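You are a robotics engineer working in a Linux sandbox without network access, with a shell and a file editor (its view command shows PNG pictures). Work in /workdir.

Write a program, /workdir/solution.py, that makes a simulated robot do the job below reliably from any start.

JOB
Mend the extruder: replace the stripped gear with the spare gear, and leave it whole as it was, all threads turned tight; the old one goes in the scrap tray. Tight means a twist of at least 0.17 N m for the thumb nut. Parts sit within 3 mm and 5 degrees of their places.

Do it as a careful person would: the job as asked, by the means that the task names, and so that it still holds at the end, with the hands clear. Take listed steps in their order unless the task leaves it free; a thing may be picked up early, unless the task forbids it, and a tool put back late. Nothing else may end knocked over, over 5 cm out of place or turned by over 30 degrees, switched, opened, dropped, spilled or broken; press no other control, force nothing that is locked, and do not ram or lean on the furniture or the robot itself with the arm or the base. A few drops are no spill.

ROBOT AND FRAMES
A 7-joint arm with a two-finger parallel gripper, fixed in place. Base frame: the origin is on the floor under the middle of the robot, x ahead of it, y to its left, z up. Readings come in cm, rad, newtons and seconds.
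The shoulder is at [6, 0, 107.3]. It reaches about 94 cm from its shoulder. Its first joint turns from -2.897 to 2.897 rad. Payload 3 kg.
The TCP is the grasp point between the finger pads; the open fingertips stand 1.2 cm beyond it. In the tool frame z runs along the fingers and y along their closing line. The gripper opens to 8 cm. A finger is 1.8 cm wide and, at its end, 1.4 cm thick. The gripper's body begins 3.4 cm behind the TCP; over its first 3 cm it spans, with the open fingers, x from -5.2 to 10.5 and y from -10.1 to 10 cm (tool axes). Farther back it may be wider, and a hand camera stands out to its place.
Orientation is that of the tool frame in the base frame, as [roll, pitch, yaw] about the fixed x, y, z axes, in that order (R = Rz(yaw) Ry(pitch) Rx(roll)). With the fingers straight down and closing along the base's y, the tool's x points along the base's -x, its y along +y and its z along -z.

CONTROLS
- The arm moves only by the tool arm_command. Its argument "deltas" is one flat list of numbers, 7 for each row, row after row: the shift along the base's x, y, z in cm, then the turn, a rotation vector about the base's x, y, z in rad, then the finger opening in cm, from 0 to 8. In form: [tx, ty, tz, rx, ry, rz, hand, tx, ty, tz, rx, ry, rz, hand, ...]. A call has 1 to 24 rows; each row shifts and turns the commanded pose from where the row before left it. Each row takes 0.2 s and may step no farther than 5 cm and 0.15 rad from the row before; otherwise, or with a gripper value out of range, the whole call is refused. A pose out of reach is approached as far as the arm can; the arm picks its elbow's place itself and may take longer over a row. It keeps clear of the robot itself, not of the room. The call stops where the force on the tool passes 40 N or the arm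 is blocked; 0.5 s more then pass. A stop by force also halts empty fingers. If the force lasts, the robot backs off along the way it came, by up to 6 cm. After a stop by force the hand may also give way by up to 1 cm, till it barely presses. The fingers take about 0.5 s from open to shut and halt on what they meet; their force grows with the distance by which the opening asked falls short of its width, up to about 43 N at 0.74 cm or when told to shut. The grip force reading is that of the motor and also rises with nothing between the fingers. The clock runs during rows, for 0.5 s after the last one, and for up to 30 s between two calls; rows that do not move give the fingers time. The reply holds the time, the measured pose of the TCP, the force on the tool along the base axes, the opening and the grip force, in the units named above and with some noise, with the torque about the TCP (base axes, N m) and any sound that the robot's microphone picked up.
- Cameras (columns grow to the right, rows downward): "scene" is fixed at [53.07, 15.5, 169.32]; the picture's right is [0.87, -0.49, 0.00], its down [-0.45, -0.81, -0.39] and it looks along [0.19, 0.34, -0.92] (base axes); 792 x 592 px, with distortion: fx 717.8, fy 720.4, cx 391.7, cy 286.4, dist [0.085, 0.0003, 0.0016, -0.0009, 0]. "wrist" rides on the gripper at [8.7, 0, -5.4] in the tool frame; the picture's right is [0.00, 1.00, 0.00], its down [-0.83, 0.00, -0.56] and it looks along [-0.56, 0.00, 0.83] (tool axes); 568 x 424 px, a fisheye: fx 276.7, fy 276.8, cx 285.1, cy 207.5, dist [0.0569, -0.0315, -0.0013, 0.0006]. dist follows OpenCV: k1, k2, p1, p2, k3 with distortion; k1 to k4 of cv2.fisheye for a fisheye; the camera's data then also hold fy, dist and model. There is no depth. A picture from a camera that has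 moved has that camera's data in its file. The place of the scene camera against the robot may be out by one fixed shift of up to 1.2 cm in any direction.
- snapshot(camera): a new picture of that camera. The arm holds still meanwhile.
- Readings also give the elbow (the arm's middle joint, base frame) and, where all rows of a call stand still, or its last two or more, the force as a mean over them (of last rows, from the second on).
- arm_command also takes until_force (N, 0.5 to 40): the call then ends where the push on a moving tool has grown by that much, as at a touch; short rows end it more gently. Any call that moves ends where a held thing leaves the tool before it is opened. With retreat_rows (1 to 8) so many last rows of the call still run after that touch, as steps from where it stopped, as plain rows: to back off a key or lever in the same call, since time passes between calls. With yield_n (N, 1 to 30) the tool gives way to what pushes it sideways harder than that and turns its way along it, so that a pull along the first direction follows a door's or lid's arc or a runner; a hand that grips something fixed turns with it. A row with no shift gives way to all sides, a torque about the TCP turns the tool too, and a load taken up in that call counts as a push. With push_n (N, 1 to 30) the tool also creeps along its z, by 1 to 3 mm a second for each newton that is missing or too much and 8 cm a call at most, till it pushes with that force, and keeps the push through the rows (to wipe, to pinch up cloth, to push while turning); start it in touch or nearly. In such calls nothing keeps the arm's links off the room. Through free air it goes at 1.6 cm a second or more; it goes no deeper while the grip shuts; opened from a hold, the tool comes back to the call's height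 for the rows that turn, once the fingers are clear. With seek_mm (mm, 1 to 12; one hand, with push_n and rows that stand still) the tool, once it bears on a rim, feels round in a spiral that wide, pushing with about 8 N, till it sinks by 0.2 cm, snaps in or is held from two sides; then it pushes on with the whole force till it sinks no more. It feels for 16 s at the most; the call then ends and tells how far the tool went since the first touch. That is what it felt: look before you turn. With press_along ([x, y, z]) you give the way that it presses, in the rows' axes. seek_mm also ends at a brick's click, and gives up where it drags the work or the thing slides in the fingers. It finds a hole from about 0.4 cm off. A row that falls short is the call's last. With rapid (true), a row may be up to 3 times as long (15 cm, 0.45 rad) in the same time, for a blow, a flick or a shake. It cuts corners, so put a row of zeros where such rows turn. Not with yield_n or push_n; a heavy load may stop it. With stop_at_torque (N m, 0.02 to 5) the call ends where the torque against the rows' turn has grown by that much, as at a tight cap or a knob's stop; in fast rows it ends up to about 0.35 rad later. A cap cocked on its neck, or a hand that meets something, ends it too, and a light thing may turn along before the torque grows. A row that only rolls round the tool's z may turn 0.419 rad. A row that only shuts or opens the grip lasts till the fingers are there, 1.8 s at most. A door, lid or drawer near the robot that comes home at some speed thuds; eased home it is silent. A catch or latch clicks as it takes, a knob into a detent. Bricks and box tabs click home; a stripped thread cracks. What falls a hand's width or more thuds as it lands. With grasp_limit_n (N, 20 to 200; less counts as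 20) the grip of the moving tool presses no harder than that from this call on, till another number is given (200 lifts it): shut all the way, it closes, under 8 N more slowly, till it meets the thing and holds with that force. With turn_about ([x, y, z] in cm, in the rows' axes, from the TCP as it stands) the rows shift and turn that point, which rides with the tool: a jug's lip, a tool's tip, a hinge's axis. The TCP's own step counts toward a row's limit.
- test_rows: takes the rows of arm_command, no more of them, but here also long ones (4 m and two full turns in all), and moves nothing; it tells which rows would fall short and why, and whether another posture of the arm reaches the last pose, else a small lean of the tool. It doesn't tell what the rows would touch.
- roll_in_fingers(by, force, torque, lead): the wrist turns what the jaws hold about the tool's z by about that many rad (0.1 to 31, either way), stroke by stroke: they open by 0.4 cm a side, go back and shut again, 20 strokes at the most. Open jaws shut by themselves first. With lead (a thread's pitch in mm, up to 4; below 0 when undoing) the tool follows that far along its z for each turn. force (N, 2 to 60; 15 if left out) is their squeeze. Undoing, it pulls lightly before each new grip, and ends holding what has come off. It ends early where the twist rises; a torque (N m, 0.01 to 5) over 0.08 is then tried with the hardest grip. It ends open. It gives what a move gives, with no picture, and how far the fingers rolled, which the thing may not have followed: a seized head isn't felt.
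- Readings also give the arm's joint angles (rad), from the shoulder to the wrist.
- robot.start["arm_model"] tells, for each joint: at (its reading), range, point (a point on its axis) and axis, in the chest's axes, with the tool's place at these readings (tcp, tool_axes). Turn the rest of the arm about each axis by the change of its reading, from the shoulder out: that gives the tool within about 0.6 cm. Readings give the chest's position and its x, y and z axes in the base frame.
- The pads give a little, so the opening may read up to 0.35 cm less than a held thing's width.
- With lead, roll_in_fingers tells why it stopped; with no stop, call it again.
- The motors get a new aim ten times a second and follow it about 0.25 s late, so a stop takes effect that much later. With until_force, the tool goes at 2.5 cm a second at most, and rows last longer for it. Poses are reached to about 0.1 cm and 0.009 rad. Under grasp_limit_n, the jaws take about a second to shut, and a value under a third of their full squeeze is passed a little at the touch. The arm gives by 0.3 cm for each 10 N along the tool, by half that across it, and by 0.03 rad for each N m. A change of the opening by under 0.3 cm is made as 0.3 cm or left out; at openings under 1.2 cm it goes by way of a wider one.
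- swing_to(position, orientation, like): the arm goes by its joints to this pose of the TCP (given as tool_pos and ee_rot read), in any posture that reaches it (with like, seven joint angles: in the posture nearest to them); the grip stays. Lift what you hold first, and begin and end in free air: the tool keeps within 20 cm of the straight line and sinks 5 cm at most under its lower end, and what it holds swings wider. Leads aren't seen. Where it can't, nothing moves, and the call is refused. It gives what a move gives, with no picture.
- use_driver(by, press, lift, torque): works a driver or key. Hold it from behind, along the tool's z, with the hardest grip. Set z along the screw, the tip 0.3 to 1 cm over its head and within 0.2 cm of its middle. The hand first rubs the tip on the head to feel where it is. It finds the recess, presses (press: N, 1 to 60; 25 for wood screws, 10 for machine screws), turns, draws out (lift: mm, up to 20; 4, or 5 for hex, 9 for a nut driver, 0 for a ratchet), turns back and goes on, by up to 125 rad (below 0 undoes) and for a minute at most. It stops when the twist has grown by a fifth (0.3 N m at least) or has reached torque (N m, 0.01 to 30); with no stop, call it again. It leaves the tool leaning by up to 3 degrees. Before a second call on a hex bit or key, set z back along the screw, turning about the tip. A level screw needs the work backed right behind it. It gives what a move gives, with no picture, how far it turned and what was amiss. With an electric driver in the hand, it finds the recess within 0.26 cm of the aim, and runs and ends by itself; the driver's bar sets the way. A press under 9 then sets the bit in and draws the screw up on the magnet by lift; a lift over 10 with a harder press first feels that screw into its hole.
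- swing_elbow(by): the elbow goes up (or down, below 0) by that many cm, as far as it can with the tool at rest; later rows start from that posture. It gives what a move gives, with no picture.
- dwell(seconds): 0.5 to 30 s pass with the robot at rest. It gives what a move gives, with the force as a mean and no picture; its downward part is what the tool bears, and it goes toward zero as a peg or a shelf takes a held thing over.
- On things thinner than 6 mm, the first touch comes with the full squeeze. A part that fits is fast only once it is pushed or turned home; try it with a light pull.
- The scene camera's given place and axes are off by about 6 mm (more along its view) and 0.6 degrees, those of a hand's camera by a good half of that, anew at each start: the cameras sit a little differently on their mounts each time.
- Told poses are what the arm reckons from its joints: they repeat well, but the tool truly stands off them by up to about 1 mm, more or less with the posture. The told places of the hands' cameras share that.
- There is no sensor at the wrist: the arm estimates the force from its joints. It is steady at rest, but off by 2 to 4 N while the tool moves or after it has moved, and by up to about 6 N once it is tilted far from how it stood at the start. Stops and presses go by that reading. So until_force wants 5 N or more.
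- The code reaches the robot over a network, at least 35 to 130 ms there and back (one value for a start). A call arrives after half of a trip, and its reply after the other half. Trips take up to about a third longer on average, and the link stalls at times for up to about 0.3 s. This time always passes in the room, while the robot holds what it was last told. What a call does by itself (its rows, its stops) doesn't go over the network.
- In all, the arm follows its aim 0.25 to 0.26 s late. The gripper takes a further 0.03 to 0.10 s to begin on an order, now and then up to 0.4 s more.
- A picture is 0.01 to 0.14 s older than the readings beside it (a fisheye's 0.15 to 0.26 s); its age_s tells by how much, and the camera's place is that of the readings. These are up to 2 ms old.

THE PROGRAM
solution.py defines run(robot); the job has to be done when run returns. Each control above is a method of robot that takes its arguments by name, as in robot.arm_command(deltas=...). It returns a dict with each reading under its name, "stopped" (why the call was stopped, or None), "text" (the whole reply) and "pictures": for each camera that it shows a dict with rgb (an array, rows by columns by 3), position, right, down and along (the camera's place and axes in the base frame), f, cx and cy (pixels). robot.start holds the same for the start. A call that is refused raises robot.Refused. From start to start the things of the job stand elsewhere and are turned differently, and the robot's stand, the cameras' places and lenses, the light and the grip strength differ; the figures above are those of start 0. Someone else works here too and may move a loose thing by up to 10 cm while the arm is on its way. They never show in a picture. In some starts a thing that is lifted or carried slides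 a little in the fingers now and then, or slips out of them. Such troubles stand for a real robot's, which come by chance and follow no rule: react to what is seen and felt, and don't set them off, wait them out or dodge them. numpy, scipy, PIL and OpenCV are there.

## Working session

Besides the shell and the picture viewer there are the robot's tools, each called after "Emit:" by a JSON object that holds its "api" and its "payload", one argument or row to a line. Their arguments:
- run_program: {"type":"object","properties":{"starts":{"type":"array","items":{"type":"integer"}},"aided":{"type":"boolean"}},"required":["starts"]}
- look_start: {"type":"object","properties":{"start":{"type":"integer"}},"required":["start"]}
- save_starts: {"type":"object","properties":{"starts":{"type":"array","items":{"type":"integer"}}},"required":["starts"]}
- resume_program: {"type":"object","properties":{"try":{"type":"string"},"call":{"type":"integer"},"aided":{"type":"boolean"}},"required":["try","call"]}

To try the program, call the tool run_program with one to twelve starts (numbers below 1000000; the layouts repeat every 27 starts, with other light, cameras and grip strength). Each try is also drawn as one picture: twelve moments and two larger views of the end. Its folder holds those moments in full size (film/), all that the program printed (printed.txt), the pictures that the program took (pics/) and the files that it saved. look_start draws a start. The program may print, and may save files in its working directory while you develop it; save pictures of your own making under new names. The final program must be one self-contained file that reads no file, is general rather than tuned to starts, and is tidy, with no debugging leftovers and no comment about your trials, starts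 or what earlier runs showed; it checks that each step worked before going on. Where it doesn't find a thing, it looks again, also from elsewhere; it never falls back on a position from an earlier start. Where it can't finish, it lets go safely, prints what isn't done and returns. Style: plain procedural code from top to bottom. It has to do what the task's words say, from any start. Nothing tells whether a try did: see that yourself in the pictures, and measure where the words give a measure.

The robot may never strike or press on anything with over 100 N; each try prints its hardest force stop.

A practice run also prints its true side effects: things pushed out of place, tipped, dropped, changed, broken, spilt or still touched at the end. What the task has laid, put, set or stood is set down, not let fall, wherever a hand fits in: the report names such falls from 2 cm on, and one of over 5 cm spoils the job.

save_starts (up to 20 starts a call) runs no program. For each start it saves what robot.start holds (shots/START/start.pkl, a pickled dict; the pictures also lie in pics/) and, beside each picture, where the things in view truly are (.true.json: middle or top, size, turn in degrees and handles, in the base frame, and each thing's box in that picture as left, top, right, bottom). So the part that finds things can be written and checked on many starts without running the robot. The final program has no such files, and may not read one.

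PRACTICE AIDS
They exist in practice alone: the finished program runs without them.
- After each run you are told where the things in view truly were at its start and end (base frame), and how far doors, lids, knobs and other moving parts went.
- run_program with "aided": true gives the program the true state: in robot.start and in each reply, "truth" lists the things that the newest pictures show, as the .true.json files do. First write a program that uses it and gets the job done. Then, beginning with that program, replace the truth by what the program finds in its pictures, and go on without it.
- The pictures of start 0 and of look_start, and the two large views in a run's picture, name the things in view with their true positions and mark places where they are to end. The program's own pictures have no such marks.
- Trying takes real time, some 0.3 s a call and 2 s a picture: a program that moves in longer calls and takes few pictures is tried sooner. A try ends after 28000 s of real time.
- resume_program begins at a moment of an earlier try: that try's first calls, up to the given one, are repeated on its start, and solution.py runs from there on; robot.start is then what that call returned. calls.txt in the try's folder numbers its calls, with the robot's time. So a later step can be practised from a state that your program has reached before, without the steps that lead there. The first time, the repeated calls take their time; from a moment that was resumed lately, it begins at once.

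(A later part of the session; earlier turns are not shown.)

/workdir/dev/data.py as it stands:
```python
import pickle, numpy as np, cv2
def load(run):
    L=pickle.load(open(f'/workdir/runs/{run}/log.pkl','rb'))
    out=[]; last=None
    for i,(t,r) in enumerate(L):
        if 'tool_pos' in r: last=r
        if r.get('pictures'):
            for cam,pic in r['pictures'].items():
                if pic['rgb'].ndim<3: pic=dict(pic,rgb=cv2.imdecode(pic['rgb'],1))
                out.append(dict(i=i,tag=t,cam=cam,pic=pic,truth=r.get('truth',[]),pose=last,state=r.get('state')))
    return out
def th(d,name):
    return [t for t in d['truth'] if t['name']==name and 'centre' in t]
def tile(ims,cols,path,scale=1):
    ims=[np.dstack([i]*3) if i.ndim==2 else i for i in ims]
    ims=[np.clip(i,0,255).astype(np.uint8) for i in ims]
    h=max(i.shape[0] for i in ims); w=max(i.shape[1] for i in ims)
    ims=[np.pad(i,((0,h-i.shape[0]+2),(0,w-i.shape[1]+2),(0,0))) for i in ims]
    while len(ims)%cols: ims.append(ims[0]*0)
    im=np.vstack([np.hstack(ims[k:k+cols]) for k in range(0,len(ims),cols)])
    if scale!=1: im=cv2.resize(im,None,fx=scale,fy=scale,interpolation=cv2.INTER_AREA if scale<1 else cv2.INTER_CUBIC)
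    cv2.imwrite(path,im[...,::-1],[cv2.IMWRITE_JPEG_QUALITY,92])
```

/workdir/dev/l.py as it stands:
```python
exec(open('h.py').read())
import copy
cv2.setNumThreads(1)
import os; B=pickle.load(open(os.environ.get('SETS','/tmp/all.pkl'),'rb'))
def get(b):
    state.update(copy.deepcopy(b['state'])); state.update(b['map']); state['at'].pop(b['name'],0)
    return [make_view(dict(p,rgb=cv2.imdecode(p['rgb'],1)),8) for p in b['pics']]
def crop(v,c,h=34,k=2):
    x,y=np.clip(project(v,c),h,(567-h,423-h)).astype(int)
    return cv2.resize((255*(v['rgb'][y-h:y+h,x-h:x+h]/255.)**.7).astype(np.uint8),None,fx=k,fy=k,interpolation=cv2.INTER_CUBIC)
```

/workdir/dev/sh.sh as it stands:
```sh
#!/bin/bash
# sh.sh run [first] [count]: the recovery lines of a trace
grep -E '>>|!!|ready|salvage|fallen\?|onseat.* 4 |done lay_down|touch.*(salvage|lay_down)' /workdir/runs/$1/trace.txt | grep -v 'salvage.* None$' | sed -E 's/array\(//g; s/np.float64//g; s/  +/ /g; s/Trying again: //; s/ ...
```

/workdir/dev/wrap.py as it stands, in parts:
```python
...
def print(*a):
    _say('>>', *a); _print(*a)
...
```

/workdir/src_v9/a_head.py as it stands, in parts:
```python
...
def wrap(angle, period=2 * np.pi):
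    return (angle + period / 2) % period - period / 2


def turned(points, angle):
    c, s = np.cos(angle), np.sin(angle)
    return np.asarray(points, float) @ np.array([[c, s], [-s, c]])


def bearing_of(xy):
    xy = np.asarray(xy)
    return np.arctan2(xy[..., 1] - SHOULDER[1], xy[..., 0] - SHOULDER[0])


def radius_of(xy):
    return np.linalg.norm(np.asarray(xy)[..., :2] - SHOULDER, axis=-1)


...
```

```bash
cd /workdir/dev; cat > t28.py <<'E'
import sys,pickle,numpy as np,cv2
run=sys.argv[1]; calls=[int(c) for c in sys.argv[2:]]
L=pickle.load(open(f'/workdir/runs/{run}/log.pkl','rb'))
ims=[]
for c in calls:
    while 'pictures' not in L[c][1] or not L[c][1]['pictures']: c-=1
    im=cv2.imdecode(L[c][1]['pictures']['wrist']['rgb'],1)[...,::-1].copy()
    im=(255*(im/255.)**0.6).astype(np.uint8)
    cv2.putText(im,str(c),(5,20),0,0.7,(0,0,255),2); ims.append(im)
while len(ims)%3: ims.append(ims[0]*0)
cv2.imwrite('/tmp/a.jpg',np.vstack([np.hstack(ims[i:i+3]) for i in range(0,len(ims),3)]))
E
python3 t28.py 027_start238 517 632 737 944 979 1115; grep -E 'sight cover|thread_on cover|INJECT cover|anew' ../runs/027_start238/trace.txt | sed -E 's/  +/ /g' | cut -c1-130 | sed -n 20,34p
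```

```text
748 1397s >> INJECT cover [13.7 -6.9] z 91.0
798 1495s sight cover OK z 91 share 0.81 [55.41 57.98 76. -0.27] err [-0.01 -0.02] yaw -0.2 tilt 0.0
802 1499s sight cover OK z 91 share 0.81 [55.38 58.01 76. -0.27] err [-0. 0.02] yaw -0.3 tilt 0.0
807 1508s sight cover OK z 83 share 0.64 [55.35 58.01 76. -0.27] err [-0.05 -0. ] yaw -0.3 tilt 0.0
818 1525s >> INJECT cover [16.9 -6.5] z 91.0
834 1555s sight cover OK z 91 share 0.80 [50.36 57.52 76. 2.8 ] err [-0.01 0.04] yaw 179.5 tilt 0.0
838 1559s sight cover OK z 91 share 0.78 [50.33 57.51 76. 2.8 ] err [-0.03 0.07] yaw 179.4 tilt 0.0
845 1570s sight cover OK z 84 share 0.76 [50.37 57.52 76. 2.8 ] err [-0.03 0.01] yaw 179.6 tilt 0.0
865 1609s sight cover OK z 83 share 0.76 [53.49 57.82 76. -0.27] err [ 0.01 -0.01] yaw 179.4 tilt 0.0
865 1609s >> Trying again: the cover has to be gripped anew.
871 1621s sight cover OK z 91 share 0.81 [53.5 57.81 76. -0.27] err [0.01 0. ] yaw 179.5 tilt 0.0
876 1630s sight cover OK z 83 share 0.65 [53.52 57.82 76. -0.27] err [0.01 0.02] yaw 179.5 tilt 0.0
921 1688s done thread_on cover [32.44 64.75 87.33] 
933 1713s sight cover OK z 83 share 0.74 [52.43 58.81 76. 1.57] err [0.01 0.07] yaw 180.0 tilt 0.0
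933 1713s >> Trying again: the cover has to be gripped anew.
```

View /tmp/a.jpg

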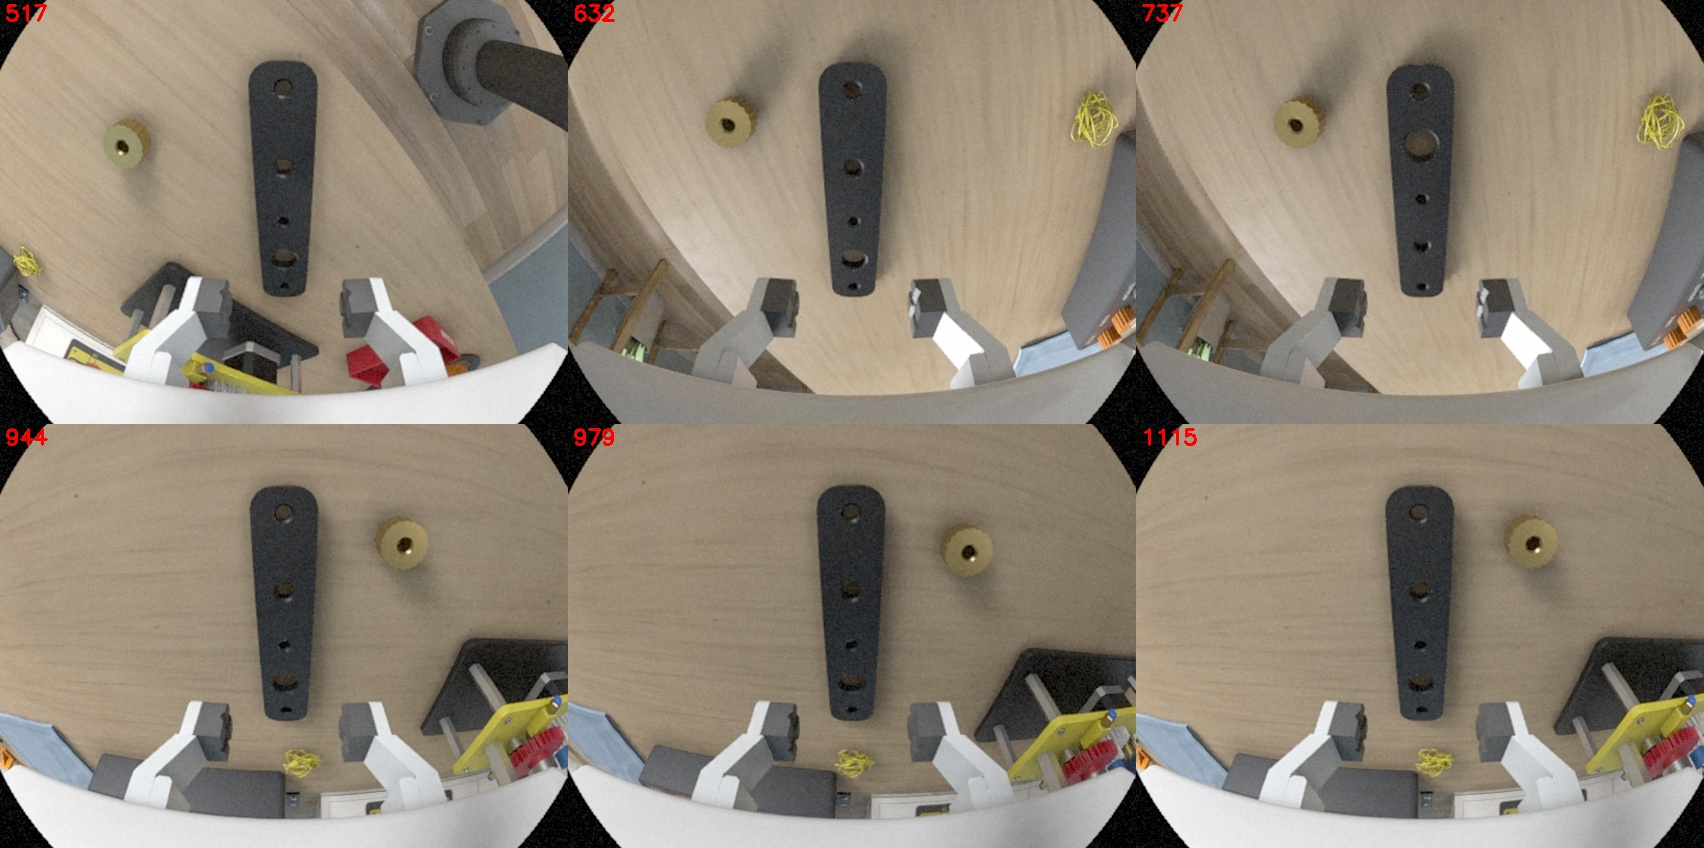

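```bash
cd /workdir; dev/sh.sh 027_start234 1 300 | grep -n '' | sed -n '1,12p'; echo ...; dev/sh.sh 027_start234 1 300 | grep cover | sed -n '3,26p'
```

```text
1:90 202s >> INJECT first nut [-6.4 -0. ] z 91.0
2:90 202s >> slip.
3:103 223s onseat first nut 4 0.58 share 0.85 TRUE [50.6, 53.4, 87.2] tilt 0
4:169 372s !! park:second nut/travel/move stopped in row 1: the held thing left the tool;  {}
5:169 375s >> the second nut slipped from the fingers.
6:182 396s onseat second nut 4 0.58 share 0.84 TRUE [63.4, 54.5, 87.2] tilt 0
7:201 429s !! retrieve/park:second nut/travel/move None {'heard': 'thud'}
8:202 431s >> INJECT second nut [12. -9.6] z 91.0
9:202 431s >> slip.
10:215 453s onseat second nut 4 None share 0.00 TRUE [69.5, 46.5, 76.7] tilt 0
11:215 453s fallen? second nut [69.6 46.4 76.8 0. ] -> [69.5 46.5 76.9] tilt 1 share 0.94 TRUE [69.5, 46.5, 76.7] tilt 0
12:219 463s ready? second nut True
...
246 509s fallen? cover [59. 42.7 76.8 2.1] -> [58.8 43. 76.9] tilt 4 share 0.88 TRUE [58.8, 43.0, 76.9] tilt 4
250 524s ready? cover True
733 1333s >> INJECT cover [-0. -7.1] z 91.0
745 1350s onseat cover 4 None share -1.14 TRUE [57.6, 45.8, 76.4] tilt 0
745 1350s fallen? cover [57.8 46.1 76.8 0.1] -> [57.7 45.8 76.5] tilt 2 share 0.86 TRUE [57.6, 45.8, 76.4] tilt 0
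745 1350s ready? cover False
745 1350s salvage cover -0.6 ([50.9, 45. , 77.7]), [ 3.53, -0.6 , 4.4 , 1. ]))
752 1376s >> the fingers met something on their way to the cover.
765 1404s onseat cover 4 None share -1.03 TRUE [57.6, 45.8, 76.4] tilt 0
765 1404s fallen? cover [57.7 45.8 76.8 0.1] -> [57.7 45.8 76.5] tilt 4 share 0.85 TRUE [57.6, 45.8, 76.4] tilt 0
765 1404s ready? cover False
765 1404s salvage cover -0.6 ([50.9, 45. , 77.8]), [ 3.53, -0.6 , 4.4 , 1. ]))
772 1429s >> the fingers met something on their way to the cover.
785 1457s onseat cover 4 None share -1.11 TRUE [57.6, 45.8, 76.4] tilt 0
785 1457s fallen? cover [57.7 45.9 76.8 0.1] -> [57.7 45.8 76.5] tilt 3 share 0.85 TRUE [57.6, 45.8, 76.4] tilt 0
785 1457s ready? cover False
785 1457s salvage cover -0.6 ([50.9, 45. , 77.8]), [ 3.53, -0.6 , 4.4 , 1. ]))
793 1483s >> the fingers met something on their way to the cover.
806 1511s onseat cover 4 None share -1.04 TRUE [57.6, 45.8, 76.4] tilt 0
806 1511s fallen? cover [57.7 45.9 76.8 0.1] -> [57.6 45.8 76.5] tilt 3 share 0.86 TRUE [57.6, 45.8, 76.4] tilt 0
806 1511s ready? cover False
806 1511s salvage cover -0.6 ([50.8, 45. , 77.8]), [ 3.53, -0.6 , 4.4 , 1. ]))
814 1536s >> the fingers met something on their way to the cover.
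827 1564s onseat cover 4 None share -1.08 TRUE [57.6, 45.8, 76.4] tilt 0
```

```bash
cd /workdir; sed -n 135,270p src/c_models.py; cat dev/env.py
```

```text
def seen_from(view, matrix, mount=None):
    """From a thing's own frame to that of a view's camera."""
    position, axes = camera_pose(view, mount)
    return np.vstack([np.c_[axes, -axes @ position], (0, 0, 0, 1)]) @ matrix


def corners_of(shape, matrix):
    corners = np.vstack([np.c_[prism[0], np.full(len(prism[0]), z)] for prism in shape for z in prism[1:3]])
    return corners @ matrix[:3, :3].T + matrix[:3, 3]


def paint(view, shape, relative, window=None, scale=1):
    """Which of the FACES each point of a window shows (0 for none), at so many points a pixel."""
    left, top, right, bottom = window or (0, 0, *view["usable"].shape[::-1])
    canvas = np.zeros(((bottom - top) * scale, (right - left) * scale), np.uint8)
    if not shape:
        return canvas
    eye = np.linalg.inv(relative)[2, 3]
    shape = sorted(shape, key=lambda prism: -max(eye - prism[2], prism[1] - eye))
    pixels = (lens(view, corners_of(shape, relative)) - (left, top) + 0.5) * scale - 0.5
    rims = np.split(np.round(pixels * 16).astype(np.int32), np.cumsum([len(prism[0]) for prism in shape for _ in "lh"]))
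    for (_, low, high, face, side), lower, upper in zip(shape, rims[::2], rims[1::2]):
        if high > low:
            for quad in np.stack([upper, np.roll(upper, 1, 0), np.roll(lower, 1, 0), lower], 1):
                cv2.fillConvexPoly(canvas, quad, FACES[side], cv2.LINE_8, 4)
        if not low < eye < high:
            cv2.fillPoly(canvas, [upper if eye > low else lower], FACES[face], cv2.LINE_8, 4)
    return canvas


def among_others(view, name, z):
    """A view made ready for a thing at a height: the other things are its backdrop, or hide it if they are higher."""
    others = {other: pose for other, pose in state["at"].items() if other != name}
    if state["held"] not in (None, name):
        others[state["held"]] = held_pose(view)
    prisms = [prism for other, pose in others.items() for prism in placed(shape_of(other, name), pose)]
    relative = seen_from(view, np.eye(4))
    hidden = cv2.dilate(paint(view, [prism for prism in prisms if prism[1] > z], relative), np.ones((9, 9)))
    backdrop = paint(view, [prism for prism in prisms if prism[1] <= z], relative, None, 3)
    channels = np.dstack([view["channels"], 100 * likeness(view, PATCHES[name][0])]) if name in SEATS else view["channels"]
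    return dict(view, usable=view["usable"] * (hidden == 0), backdrop=backdrop, channels=channels)


def compare(view, shape, relative, blur, pivot=None, ways=()):
    """Paint a shape over the view's backdrop, colour the faces to suit the picture, and compare the edges of both.

    Returns the share of the edges left over by the backdrop that the shape explains, and the normal equations
    for the given ones of the six ways in which it can be nudged.
    """
    corners, limit = corners_of(shape, relative), np.array(view["usable"].shape[::-1])
    pixels = lens(view, corners)
    low = np.clip(pixels.min(0) - 4 * blur - 4, 0, limit - 8).astype(int)
    window = left, top, right, bottom = *low, *np.clip(pixels.max(0) + 4 * blur + 4, low + 8, limit).astype(int)
    size, scale = (right - left, bottom - top), 1 if blur > 3 else 3
    usable = view["usable"][top:bottom, left:right, None].astype(np.float32)
    backdrop = view["backdrop"][3 * top:3 * bottom, 3 * left:3 * right]
    backdrop = backdrop if scale == 3 else backdrop[1::3, 1::3]

    def shrunk(image):
        return cv2.resize(image.astype(np.float32), size, interpolation=cv2.INTER_AREA)

    def edges(image, softness):
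        return (smoothed(image, usable, np.hypot(blur, softness)) - smoothed(image, usable, 3 * blur))[near]

    def painted(twist):
        canvas = paint(view, shape, relative @ nudge(twist, pivot), window, scale)
        return np.where(canvas, canvas, backdrop)

    def coloured(canvas):
        shown = np.nonzero(np.bincount(canvas[::2, ::2].ravel()))[0]
        faces = edges(np.dstack([shrunk(canvas == face) for face in shown]), 0.8)
        palette, weight = np.zeros((len(FACES) + 1, seen.shape[1]), np.float32), 1
        for _ in range(3):
            palette[shown] = np.linalg.solve(faces.T @ (weight * faces) + 0.05 * np.eye(len(shown)), faces.T @ (weight * seen))
            error = seen - faces @ palette[shown]
            spread = (error ** 2).sum(-1, keepdims=True)
            weight = 1 / (1 + spread / (4 * spread.mean()))
        return palette, error, weight

    canvas = paint(view, shape, relative, window, scale)
    near = (cv2.GaussianBlur(shrunk(canvas > 0), (0, 0), 1.5 * blur) > 0.03) & (usable[..., 0] > 0)
    if near.sum() < 30:
        return 0.0, np.zeros((6, 6)), np.zeros(6)
    seen = edges(view["channels"][top:bottom, left:right], 0)
    palette, error, weight = coloured(np.where(canvas, canvas, backdrop))
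    slopes = np.zeros((6, *error.shape))
    for k in ways:
        step = 0.6 * blur * np.linalg.norm(corners.mean(0)) / view["f"]
        step /= 1 if k < 3 else np.linalg.norm(corners.std(0))
        ahead, behind = (shrunk(palette[painted(np.eye(6)[k] * way)]) for way in (step, -step))
        slopes[k] = edges(ahead - behind, 0.8) / (2 * step)
    weighted = (slopes * weight).reshape(6, -1) / ((error ** 2).sum(-1).mean() * 20 * blur ** 2)
    share = 1 - (error ** 2).sum() / (coloured(backdrop)[1] ** 2).sum()
    return share, weighted @ slopes.reshape(6, -1).T, weighted @ error.ravel()


def fit(views, shape, relative_of, guess, doubt, blurs):
    """The values for which the shape, at relative_of(view, values), suits the views best; and how well it suits each.

    Doubt is how far off each value's guess may be; a value without doubt stays.
    """
    guess, doubt = np.array(guess, float), np.array(doubt, float)
    values, pivot = guess.copy(), corners_of(shape, np.eye(4)).mean(0)
    for blur in blurs:
        normal, pull, shares = np.eye(len(values)), (guess - values) / np.maximum(doubt, 1e-9), []
        for view in views:
            relative = relative_of(view, values)
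            moves = [np.linalg.solve(relative, relative_of(view, values + 0.001 * way)) for way in np.diag(doubt)]
            twists = 1000 * np.array([[*(move[:3] @ (*pivot, 1) - pivot), *Rotation.from_matrix(move[:3, :3]).as_rotvec()]
                                      for move in moves])
            share, firmness, push = compare(view, shape, relative, blur, pivot, np.nonzero(abs(twists).max(0) > 1e-4)[0])
            normal, pull, shares = normal + twists @ firmness @ twists.T, pull + twists @ push, shares + [share]
        values += 1.3 * doubt * np.linalg.solve(normal, pull)
    return values, np.array(shares)


def fit_pose(views, name, guess, blurs):
    """The pose of a thing that rests at a known height, and the share of its edges that this explains."""
    pose, shares = fit(views, shape_of(name), lambda view, pose: seen_from(view, frame(pose)),
                       guess, [1, 1, 0, 0.2 * (name in TURNS)], blurs)
    return pose, shares.max()


def poses_round(pose, half, step):
    return [np.array([*place, *pose[2:]]) for place in make_grid(pose, half, step).reshape(-1, 2)]


def best_pose(views, name, poses, blur):
    """Of several poses for a thing, the one that suits the views best."""
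    shape = shape_of(name)
    shares = [sum(compare(view, shape, seen_from(view, frame(pose)), blur)[0] for view in views) for pose in poses]
    return np.array(poses[np.argmax(shares)])

import glob,sys
sys.path.insert(0,'/workdir/dev')
from data import *
for f in sorted(glob.glob('/workdir/src/[a-y]_*.py')): exec(compile(open(f).read(),f,'exec'),globals())
state['mount']=np.zeros(6)
state['camera place']=np.array([8.67,0,-5.34]); state['camera axes']=np.array([[0,1,0],[-.8268,0,-.5625],[-.5625,0,.8268]])
np.set_printoptions(precision=2,suppress=True,linewidth=200)
```

```bash
cd /workdir; for r in 219 221 224 227 229 230 233 234 236 238 240 242; do echo -n "$r: inj $(grep -c INJECT runs/027_start$r/trace.txt) real $(grep -c 'slipped from' runs/027_start$r/trace.txt); "; done; echo; echo == 224; dev/sh.sh 027_start224 1 300 | grep -v onseat | tail -42 | head -24; echo == 229;  dev/sh.sh 027_start229 1 300 | grep -v onseat | tail -8; echo == 230;  dev/sh.sh 027_start230 1 300 | grep -v onseat | tail -8
```

```text
219: inj 7 real 0; 221: inj 10 real 0; 224: inj 2 real 0; 227: inj 4 real 0; 229: inj 1 real 0; 230: inj 3 real 0; 233: inj 7 real 2; 234: inj 8 real 2; 236: inj 9 real 0; 238: inj 9 real 0; 240: inj 4 real 0; 242: inj 9 real 0; 
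== 224
228 540s fallen? cover [53.5 49.9 76.8 1.8] -> [53.5 49.9 76.4] tilt 180 share 0.91 TRUE [53.5, 49.9, 76.4] tilt 180
228 540s ready? cover False
228 540s salvage cover -0.6 ([55.4, 43.5, 77.9]), [1.57, 0.4 , 4.4 , 1. ]))
236 565s touch retrieve/salvage/grasp goal 77.91 [55.38 43.56 78.35] [0.2, 0.0, 1.1]
236 565s >> the fingers met something on their way to the cover.
248 590s fallen? cover [53.5 49.9 76.8 1.8] -> [53.6 49.9 76.4] tilt 180 share 0.91 TRUE [53.5, 49.9, 76.4] tilt 180
248 590s ready? cover False
248 590s salvage cover -0.6 ([55.4, 43.5, 77.9]), [1.57, 0.4 , 4.4 , 1. ]))
256 615s touch retrieve/salvage/grasp goal 77.92 [55.44 43.46 78.35] [-0.4, -0.7, 0.3]
256 615s >> the fingers met something on their way to the cover.
268 640s fallen? cover [53.5 49.9 76.8 1.8] -> [53.5 49.9 76.4] tilt 0 share 0.91 TRUE [53.5, 49.9, 76.4] tilt 180
268 640s ready? cover False
268 640s salvage cover -0.6 ([55.4, 43.5, 77.9]), [1.57, 0.4 , 4.4 , 1. ]))
276 665s touch retrieve/salvage/grasp goal 77.91 [55.39 43.48 78.32] [0.4, 0.1, 0.1]
276 665s >> the fingers met something on their way to the cover.
288 690s fallen? cover [53.5 49.9 76.8 1.8] -> [53.6 49.9 76.4] tilt 179 share 0.92 TRUE [53.5, 49.9, 76.4] tilt 180
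288 690s ready? cover False
288 690s salvage cover -0.6 ([55.4, 43.5, 77.9]), [1.57, 0.4 , 4.4 , 1. ]))
296 716s touch retrieve/salvage/grasp goal 77.92 [55.42 43.54 78.38] [1.6, -0.7, 0.0]
296 716s >> the fingers met something on their way to the cover.
308 740s fallen? cover [53.6 49.9 76.8 1.8] -> [53.6 49.9 76.4] tilt 1 share 0.91 TRUE [53.5, 49.9, 76.4] tilt 180
308 740s ready? cover False
308 740s salvage cover -0.6 ([55.4, 43.5, 77.9]), [1.57, 0.4 , 4.4 , 1. ]))
316 768s touch retrieve/salvage/grasp goal 77.93 [55.37 43.46 78.34] [0.9, 0.9, 0.0]
== 229
104 230s fallen? first nut [70. 54.4 86.5 0. ] -> [69.8 53.8 86.4] tilt 14 share 0.18 TRUE [71.7, 44.5, 86.6] tilt 0
104 230s fallen? first nut [70. 46.8 86.5 0. ] -> [69.9 46.8 86.1] tilt 13 share 0.24 TRUE [71.7, 44.5, 86.6] tilt 0
104 230s fallen? first nut [68. 53.6 85. 0. ] -> [68. 53.4 84.5] tilt 163 share 0.18 TRUE [71.7, 44.5, 86.6] tilt 0
104 230s fallen? first nut [72. 51.2 83.5 0. ] -> [72.6 51.2 83.6] tilt 17 share 0.26 TRUE [71.7, 44.5, 86.6] tilt 0
104 230s fallen? first nut [58.8 41.6 76.8 0. ] -> [58.8 41.8 77.6] tilt 163 share 0.49 TRUE [58.4, 41.5, 78.1] tilt 90
104 230s ready? first nut False
104 230s >> Giving up: the hand cannot get at the fallen first nut.
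106 242s >> Not done: the stripped gear is not in the tray; the spare gear is not fitted; the first nut is not fitted; the first nut is not tight.
== 230
255 565s fallen? cover [67.4 42.8 76.8 2.1] -> [67.5 42.7 76.5] tilt 178 share 0.89 TRUE [67.5, 42.8, 76.4] tilt 0
259 576s ready? cover True
273 602s >> INJECT spacer [-2.1 -4.6] z 91.0
273 602s >> slip.
285 623s fallen? spacer [52.6 56.6 77.8 0. ] -> [52.7 57. 77.7] tilt 92 share 0.88 
285 623s ready? spacer False
285 623s >> Giving up: the hand cannot get at the fallen spacer.
287 627s >> Not done: the stripped gear is not in the tray; the spare gear is not fitted; the first nut is not fitted; the second nut is not fitted; the cover is not fitt
```

```bash
cd /workdir; echo == 236; dev/sh.sh 027_start236 1 300 | grep -v onseat | tail -7; echo == 227;  dev/sh.sh 027_start227 1 300 | grep -v onseat | grep -A3 'INJECT spacer' | tail -5; echo == 233;  dev/sh.sh 027_start233 1 300 | grep -v onseat | grep -A7 -E 'INJECT (stripped|drive)' | head -40; echo == 234;  dev/sh.sh 027_start234 1 300 | grep -v onseat | grep -A3 -E 'INJECT (stripped)' | head
```

```text
== 236
846 1569s fallen? spacer [65.8 45.8 83.5 0. ] -> [65.6 45.6 83. ] tilt 153 share 0.35 TRUE [64.6, 48.0, 77.5] tilt 0
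846 1569s fallen? spacer [66.6 49. 83.5 0. ] -> [66.9 49.1 83.6] tilt 19 share 0.33 TRUE [64.6, 48.0, 77.5] tilt 0
846 1569s fallen? spacer [63. 49.4 82.3 0. ] -> [63. 49.5 82.3] tilt 8 share 0.29 TRUE [64.6, 48.0, 77.5] tilt 0
846 1569s fallen? spacer [62.2 46.2 83.5 0. ] -> [62.6 46.3 82.3] tilt 18 share 0.42 TRUE [64.6, 48.0, 77.5] tilt 0
846 1569s ready? spacer False
846 1569s >> Giving up: the hand cannot get at the fallen spacer.
848 1582s >> Not done: the first nut is not fitted; the second nut is not fitted; the cover is not fitted; the spacer is not fitted; the second nut is not tight; the firs
== 227
308 663s >> INJECT spacer [11.8 -5.3] z 91.0
308 663s >> slip.
321 684s fallen? spacer [72.2 56. 85. 0. ] -> [72.3 56.5 84.9] tilt 83 share 0.34 TRUE [76.8, 63.9, 76.6] tilt 90
321 684s fallen? spacer [73. 62.8 80.5 0. ] -> [73. 63. 80.8] tilt 82 share 0.41 TRUE [76.8, 63.9, 76.6] tilt 90
== 233
494 1044s >> INJECT stripped gear [-2.4 -0.3] z 91.0
494 1044s >> slip.
521 1094s !! get_rid_of_stripped_gear/retrieve/park:stripped gear/travel/move None {'heard': 'thud'}
522 1097s >> INJECT stripped gear [-21.7 -4. ] z 91.0
522 1097s >> slip.
534 1114s fallen? stripped gear [51.4 63. 77.8 0. ] -> [51.4 63. 77.9] tilt 179 share 0.81 TRUE [63.6, 48.0, 82.6] tilt 0
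534 1114s ready? stripped gear False
534 1114s salvage stripped gear 0.4 ([51.3, 62.6, 78.9]), [1.44, 0.4 , 5.58, 1. ]))
541 1133s touch get_rid_of_stripped_gear/retrieve/salvage/grasp goal 78.93 [51.38 62.57 79.92] [-0.8, -0.3, 0.9]
541 1133s >> the fingers met something on their way to the stripped gear.
552 1156s fallen? stripped gear [51.4 63.1 77.8 0. ] -> [51.4 63.1 78. ] tilt 171 share 0.84 TRUE [63.6, 48.0, 82.6] tilt 0
== 234
368 732s >> INJECT stripped gear [-10.3 0.5] z 91.0
368 732s >> slip.
380 748s fallen? stripped gear [38.4 67.3 77.8 0. ] -> [37.9 67.9 77.8] tilt 144 share 0.27 TRUE [60.1, 13.2, 1.0] tilt 180
380 748s fallen? stripped gear [34.4 64.5 77.8 0. ] -> [34.5 64.5 77.3] tilt 21 share 0.40 TRUE [60.1, 13.2, 1.0] tilt 180
```

```bash
cd /workdir/dev; cat > t29.py <<'E'
from env import *
import pickle,re
# where fallen parts lay (stand frame) in the failed cases
for run,call,nm in (('027_start229',104,'thumb nut'),('027_start230',285,'axle spacer'),('027_start236',846,'axle spacer'),('027_start224',228,'gear cover'),('027_start234',745,'gear cover')):
    L=pickle.load(open(f'/workdir/runs/{run}/log.pkl','rb'))
    c=call
    while 'state' not in L[c][1]: c-=1
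    s=L[c][1]['state']['at']['stand']
    seen=set()
    for k in range(c-8,c+1):
        for t in L[k][1].get('truth',[]):
            if t['name']==nm and 'centre' in t:
                seen.add((*turned(np.array(t['centre'][:2])-s[:2],-s[3]).round(1),round(t['centre'][2]-76,1),t.get('tilt'),round(t['yaw']-np.degrees(s[3]))))
    print(run,s,'r %.0f rel yaw %.2f'%(radius_of(s),wrap(s[3]-bearing_of(s))),[tuple(map(float,x)) for x in seen])
print(turned(np.array([52.7,57.])-s[:2],-s[3]))
E
python3 t29.py; cd ..; grep -h 'held thing left' runs/0*/trace.txt | sed -E 's/stopped in row ([0-9]+).*/row \1/' | awk '{print $4,$5,$6,$7,$8,$9}' | sort | uniq -c | sort -rn | head -30; ls runs | cut -c1-3 | sort | uniq -c | tail -14 | tr '\n' ' '
```

```text
027_start229 [65.33 43.54 76.    0.14] r 74 rel yaw -0.50 [(6.4, 0.1, 10.6, 0.0, 0.0), (-7.1, -1.1, 2.1, 90.0, 108.0)]
027_start230 [55.98 59.18 76.    5.33] r 77 rel yaw -1.82 [(-0.2, -3.9, 1.5, 90.0, -145.0)]
027_start236 [55.42 58.08 76.    5.15] r 76 rel yaw -2.00 [(13.0, 4.1, 1.5, 0.0, -217.0)]
027_start224 [60.99 52.27 76.    5.06] r 76 rel yaw -1.98 [(-0.3, -7.8, 0.4, 180.0, -363.0)]
027_start234 [57.06 53.88 76.    0.1 ] r 74 rel yaw -0.71 [(-0.3, -8.1, 0.4, 0.0, -1.0)]
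[-4.02  3.55]
      5 clear_away/travel/rise/move row 2   
      5 ERR cover the arm was stopped:
      2 put_on:drive gear/over_seat/travel/rise/move row 5  
      2 clear_away/feel_to row 3   
      1 take_off:second nut/feel_to row 4  
      1 take_off:cover/feel_to row 8   
      1 take_off:cover/feel_to row 10   
      1 stand_down/lay_down/travel/feel_to row 10   
      1 scrap:stripped gear/travel/feel_to row 12  
      1 retrieve/salvage/feel_to row 15   
      1 retrieve/lay_down/travel/move row 2   
      1 retrieve/lay_down/travel/move row 16   
      1 retrieve/lay_down/travel/feel_to row 11   
      1 put_on:spare gear/over_seat/travel/rise/move row 6  
      1 park:second nut/travel/move row 7  
      1 park:second nut/travel/move row 10  
      1 park:second nut/travel/move row 1  
      1 park:first nut/travel/move row 4  
      1 park:first nut/travel/move row 3  
      1 park:first nut/travel/move row 10  
      1 park:cover/travel/feel_to row 14   
      1 park:bearing/travel/move row 9   
      1 get_rid_of_stripped_gear/scrap:stripped gear/feel_to row 10  
      1 drop/rise/move row 5   
      1 clear_away/travel/move row 6   
      1 clear_away/travel/feel_to row 8   
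      1 ERR second nut the arm was
     12 013      12 014      12 015      12 016       3 017      12 018       6 020       2 021       2 022       3 023       1 024       1 025      12 026      12 027 
```

```bash
cd /workdir/dev; python3 t28.py 027_start229 96 98 100 102 ; cp /tmp/a.jpg /tmp/a1.jpg; python3 - <<'E'
import pickle,cv2,numpy as np
ims=[]
for run,cs in (('027_start229',104),('027_start230',285),('027_start236',846)):
    L=pickle.load(open(f'/workdir/runs/{run}/log.pkl','rb'))
    row=[]
    c=cs
    while len(row)<4:
        if L[c][1].get('pictures'):
            im=cv2.imdecode(L[c][1]['pictures']['wrist']['rgb'],1)[...,::-1].copy()
            row.append((255*(im[20:330,80:490]/255.)**0.7).astype(np.uint8))
        c-=1
    ims.append(np.hstack(row))
cv2.imwrite('/tmp/a.jpg',np.vstack(ims))
E
```

```text
(no output)
```

View /tmp/a.jpg

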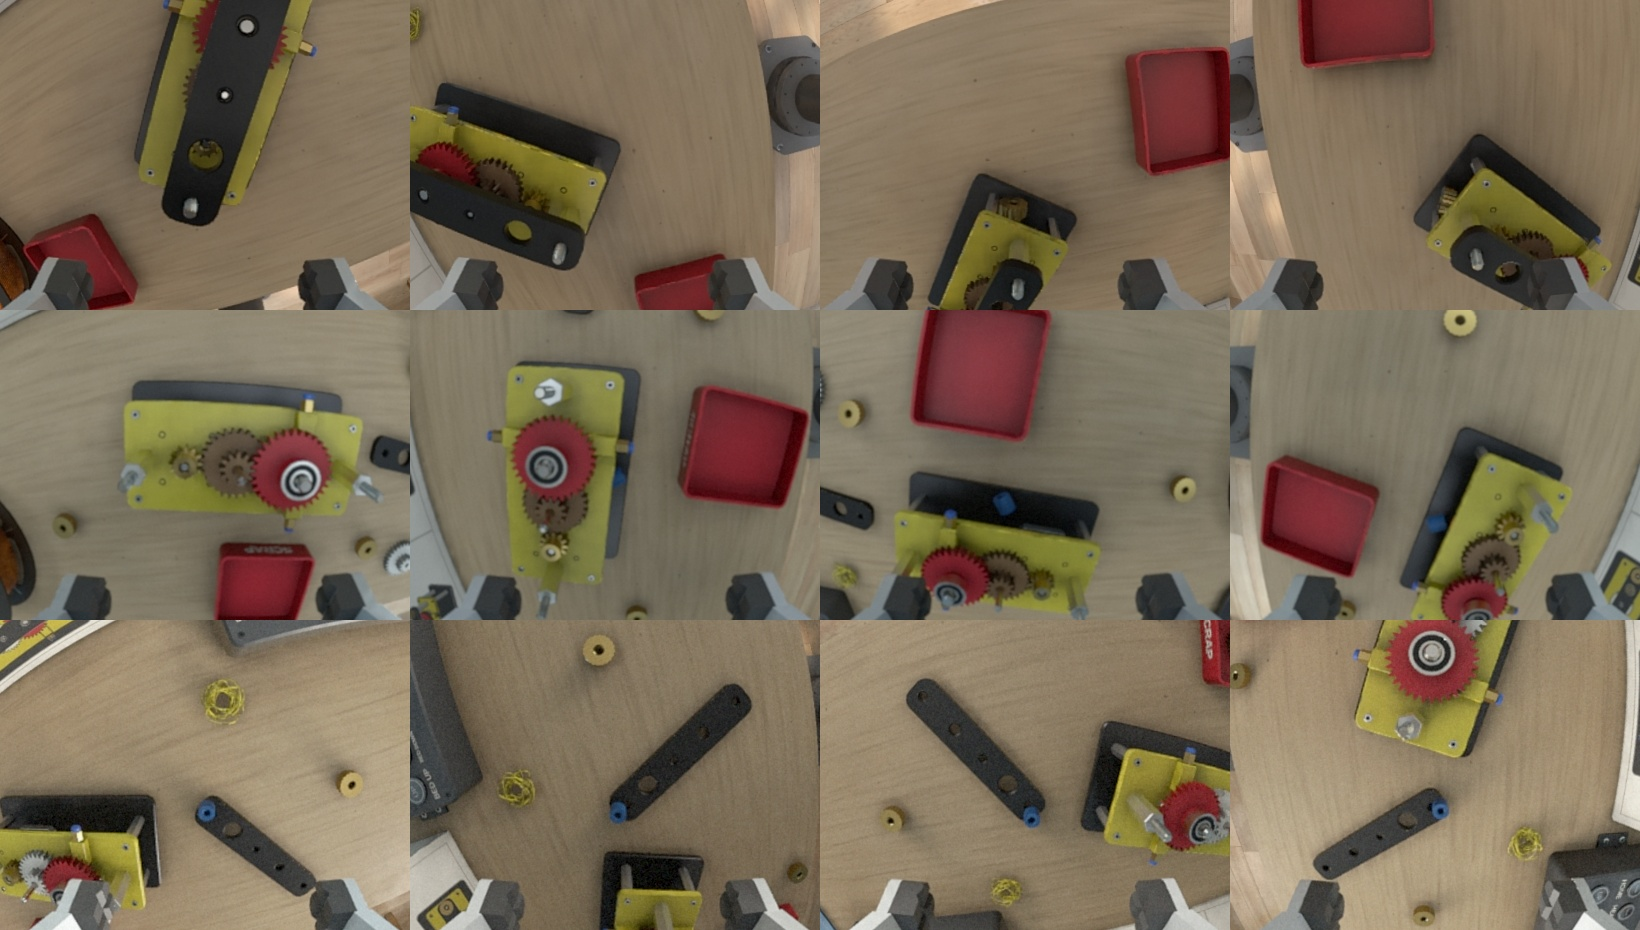

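```bash
cd /workdir; cat build.sh; head -40 dev/e13.py; head -30 dev/e12.py; cat dev/t27.py; dev/sh.sh 027_start233 1 300 | grep -v onseat | grep -A200 'INJECT stripped gear \[-21' | grep -E '>>|!!|salvage|TRUE' | awk 'NR<=60' | sed -E 's/TRUE.*//' | cut -c1-140 | sed -n '8,44p'
```

```text
#!/bin/bash
# build.sh [experiment file]  -> solution.py with dev wrapper;  build.sh final -> clean
cd /workdir
if [ "$1" = final ]; then cat src/*.py > solution.py
elif [ -n "$1" ]; then cat src/[a-y]_*.py "$@" dev/wrap.py > solution.py
else cat src/*.py dev/wrap.py > solution.py; fi
python3 -m py_compile solution.py && wc -l solution.py

def run(robot):
    state.clear()
    state.update(robot=robot, mount=np.zeros(6), opening=8.0, held=None, fallen=None, edge=None, at={})
    take_reading(robot.start); aim_from_reading()
    camera = robot.start["pictures"]["wrist"]
    state["camera place"] = (np.array(camera["position"]) - state["tcp"]) @ state["tcp axes"]
    state["camera axes"] = np.array([camera["right"], camera["down"], camera["along"]]) @ state["tcp axes"]
    scene = make_view(robot.start["pictures"]["scene"])
    b = ([bearing_of(pose) for pose, _ in spot([scene], *PATCHES["stand"], SHOULDER, 100)[:1]] + [0.8])[0]
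    place, wrist = polar(50, b, 106), state["reading"]["joint angles"][6]
    follow([(state["aim"], state["heading"] + turn, state["lean"], 8.0) for turn in np.linspace(0, wrist, 24)])
    r = robot.test_rows(deltas=[*map(float, place - state['aim']), 0, 0, 0, 8]); print({k: v for k, v in r.items() if k not in _KNOWN or k == 'stopped'})
    for radius, bearing, z in ((46, 2.3, 112), (46, 2.7, 112), (42, 3.05, 118), (24, 3.15, 134), (10, 3.1, 138), (10, 2.4, 138), (10, 1.7, 138), (12, 1.0, 138), (35, 1.0, 128)):
        print(radius, bearing, follow(line(polar(radius, bearing, z), bearing)), state['reading']['joint angles'], state['reading']['elbow'], state['tcp'])
        if bearing == 1.7: look()
    unfold(b); print(state['reading']['joint angles'])
    move(polar(50, b, 112), b + 2.0, 0.0); move(None, None, 1.3); look()


# ---------------------------------------------------------------- the job

IN_THE_WAY = ["first nut", "second nut", "cover", "spacer", "bearing", "drive gear"]


def begin(robot):
    state.clear()
    state.update(robot=robot, mount=np.zeros(6), opening=8.0, held=None, fallen=None, edge=None, at={},
                 loose=set(), scrapped=False)
    state["fitted"] = {name: 0.0 for name in SEATS if name != "spare gear"}
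    state["raised"] = {name: 0.0 for name in SEATS}
    take_reading(robot.start)
    aim_from_reading()
    camera = robot.start["pictures"]["wrist"]
    state["camera place"] = (np.array(camera["position"]) - state["tcp"]) @ state["tcp axes"]
    state["camera axes"] = np.array([camera["right"], camera["down"], camera["along"]]) @ state["tcp axes"]


def recover():
    """After a mishap, see what the hand still holds and get it clear."""
    if state["held"] and state["reading"]["grip_width"] < GRIPS[state["held"]][1] - 0.6:
        state["held"], state["fallen"] = None, state["tcp"].copy()
    if not state["held"] and state["opening"] == 0:
        set_grip(min(state["reading"]["grip_width"] + 1.2, 8))
    feel_to(max(CARRY, state["aim"][2]), 15)


def persist(step, *arguments):
exec(open('l.py').read())
# dry run of salvage + lay-down plans
for k in map(int,sys.argv[1:]):
    b=B[k]; t=b['true']; n=b['name']; V=get(b); state['fitted'].pop(n,0); state['held']=None
    state.update(aim=np.array([*b['at'][:2],91.]),heading=1.,lean=0.,opening=8.)
    M=make_out(V,n,b['at']); clear_map(n,upright_pose(M))
    for tl,mg in ((np.inf, 0.4), (7, 0.4), (7, -0.6), (2, -0.6)):
        p=plan_salvage(n,M,free_room(n,headroom=0,tallest=tl),mg)
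        if p: break
    place,heading,lean,op,across=p; tp=turning_place(place[:2],heading,lean)
    axes=tool_axes(heading,lean); state.update(held=n,hold=0.,rightable=across,aim=np.array([*place[:2],91.]),heading=heading,lean=lean)
    state['in hand']=np.c_[axes.T@M[:3,:3],axes.T@(M[:3,3]-place)]
    def travel(p,h,l,o):
        t0=time.time(); q=turning_place(p[:2],h,l); H=tool_axes(0,l)@state['in hand']
        print(k,n,'tilt',t['tilt'],'pick lean',lean,'turn r%.0f'%radius_of(tp),'| put lean',l,'tilt %.0f'%np.degrees(np.arccos(H[2,2])),'gap %.2f'%(p[2]-4+corners_of(SHAPES[n],H)[:,2].min()-76),'dist %.0f r%.0f inland %.0f'%(np.linalg.norm(p[:2]-place[:2]),radius_of(p),p[:2]@state['edge'][0]-state['edge'][1]),'turn r%.0f inland %.0f %.1fs'%(radius_of(q),q@state['edge'][0]-state['edge'][1],time.time()-t0)); raise Mishap()
    try: lay_down(n)
    except Mishap: pass
552 1156s salvage stripped gear 0.4 ([51.3, 62.7, 79.1]), [1.31, 0.4 , 5.58, 1. ]))
559 1175s touch get_rid_of_stripped_gear/retrieve/salvage/grasp goal 79.05 [51.34 62.68 79.93] [-1.1, -2.0, 3.7]
559 1175s >> the fingers met something on their way to the stripped gear.
570 1198s fallen? stripped gear [51.4 63. 77.8 0. ] -> [51.5 63.2 77.9] tilt 178 share 0.85 
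570 1198s salvage stripped gear 0.4 ([51.9, 62.9, 78.9]), [2.36, 0.4 , 5.58, 1. ]))
577 1217s touch get_rid_of_stripped_gear/retrieve/salvage/grasp goal 78.93 [51.97 62.99 79.96] [-0.4, 1.0, 3.2]
577 1217s >> the fingers met something on their way to the stripped gear.
589 1242s fallen? stripped gear [51.5 63.2 77.8 0. ] -> [51.5 63.2 77.9] tilt 180 share 0.84 
589 1242s salvage stripped gear 0.4 ([51.8, 62.9, 78.9]), [2.36, 0.4 , 5.58, 1. ]))
596 1261s touch get_rid_of_stripped_gear/retrieve/salvage/grasp goal 78.91 [51.85 63.02 79.9 ] [-1.4, 1.6, 3.7]
596 1261s >> the fingers met something on their way to the stripped gear.
608 1286s fallen? stripped gear [51.5 63.2 77.8 0. ] -> [51.6 63.3 77.9] tilt 178 share 0.85 
608 1286s salvage stripped gear 0.4 ([51.9, 63. , 78.9]), [2.36, 0.4 , 5.58, 1. ]))
615 1304s touch get_rid_of_stripped_gear/retrieve/salvage/grasp goal 78.94 [51.92 63.02 79.94] [-0.5, 1.3, 1.7]
615 1304s >> the fingers met something on their way to the stripped gear.
627 1330s fallen? stripped gear [51.6 63.3 77.8 0. ] -> [51.7 63.4 77.9] tilt 179 share 0.83 
627 1330s salvage stripped gear 0.4 ([51.9, 63. , 78.9]), [2.09, 0.4 , 5.58, 1. ]))
634 1348s touch get_rid_of_stripped_gear/retrieve/salvage/grasp goal 78.93 [51.96 63. 79.92] [-0.7, 0.1, 2.9]
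634 1348s >> the fingers met something on their way to the stripped gear.
645 1373s fallen? stripped gear [51.7 63.4 77.8 0. ] -> [51.7 63.4 78. ] tilt 175 share 0.83 
645 1373s salvage stripped gear 0.4 ([52.1, 63.2, 79. ]), [2.49, 0.4 , 5.58, 1. ]))
652 1391s touch get_rid_of_stripped_gear/retrieve/salvage/grasp goal 79.00 [52.15 63.17 79.95] [-0.4, -0.1, 1.5]
652 1391s >> the fingers met something on their way to the stripped gear.
664 1416s fallen? stripped gear [51.7 63.4 77.8 0. ] -> [51.8 63.6 78. ] tilt 172 share 0.83 
664 1416s salvage stripped gear 0.4 ([52.1, 63.2, 79. ]), [2.36, 0.4 , 5.58, 1. ]))
671 1435s touch get_rid_of_stripped_gear/retrieve/salvage/grasp goal 79.04 [52.14 63.22 79.95] [-1.1, 0.9, 1.8]
671 1435s >> the fingers met something on their way to the stripped gear.
683 1461s fallen? stripped gear [51.7 63.5 77.8 0. ] -> [51.8 63.6 78. ] tilt 175 share 0.83 
683 1461s salvage stripped gear 0.4 ([52.1, 63.3, 79. ]), [2.36, 0.4 , 5.58, 1. ]))
690 1480s touch get_rid_of_stripped_gear/retrieve/salvage/grasp goal 79.00 [52.2 63.29 79.93] [-1.0, -0.9, 4.1]
690 1480s >> the fingers met something on their way to the stripped gear.
702 1505s fallen? stripped gear [51.8 63.6 77.8 0. ] -> [51.9 63.7 77.9] tilt 179 share 0.86 
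702 1505s salvage stripped gear 0.4 ([52.3, 63.4, 78.9]), [2.49, 0.4 , 4.98, 1. ]))
709 1524s touch get_rid_of_stripped_gear/retrieve/salvage/grasp goal 78.92 [52.4 63.46 79.9 ] [0.8, 0.7, 4.0]
709 1524s >> the fingers met something on their way to the stripped gear.
709 1524s >> Going on, although the same step went wrong again and again.
734 1566s >> INJECT spare gear [12.6 -1. ] z 91.0
```

```bash
cd /workdir/dev; python3 t28.py 027_start233 526 528 530 532 534 552; head -12 ../runs/027_start233/calls.txt | cut -c1-150; sed -n '228,232p' ../runs/027_start224/calls.txt | cut -c1-150
```

```text
1 6.2 s arm_command
2 8.6 s arm_command
3 9.9 s swing_to
4 12.4 s arm_command
5 12.5 s snapshot
6 15.1 s arm_command
7 15.2 s snapshot
8 17.9 s arm_command
9 18.0 s snapshot
10 20.3 s arm_command
11 20.4 s snapshot
12 22.7 s arm_command
228 539.8 s arm_command
229 549.4 s arm_command
230 553.5 s arm_command
231 554.9 s arm_command
232 555.9 s arm_command
```

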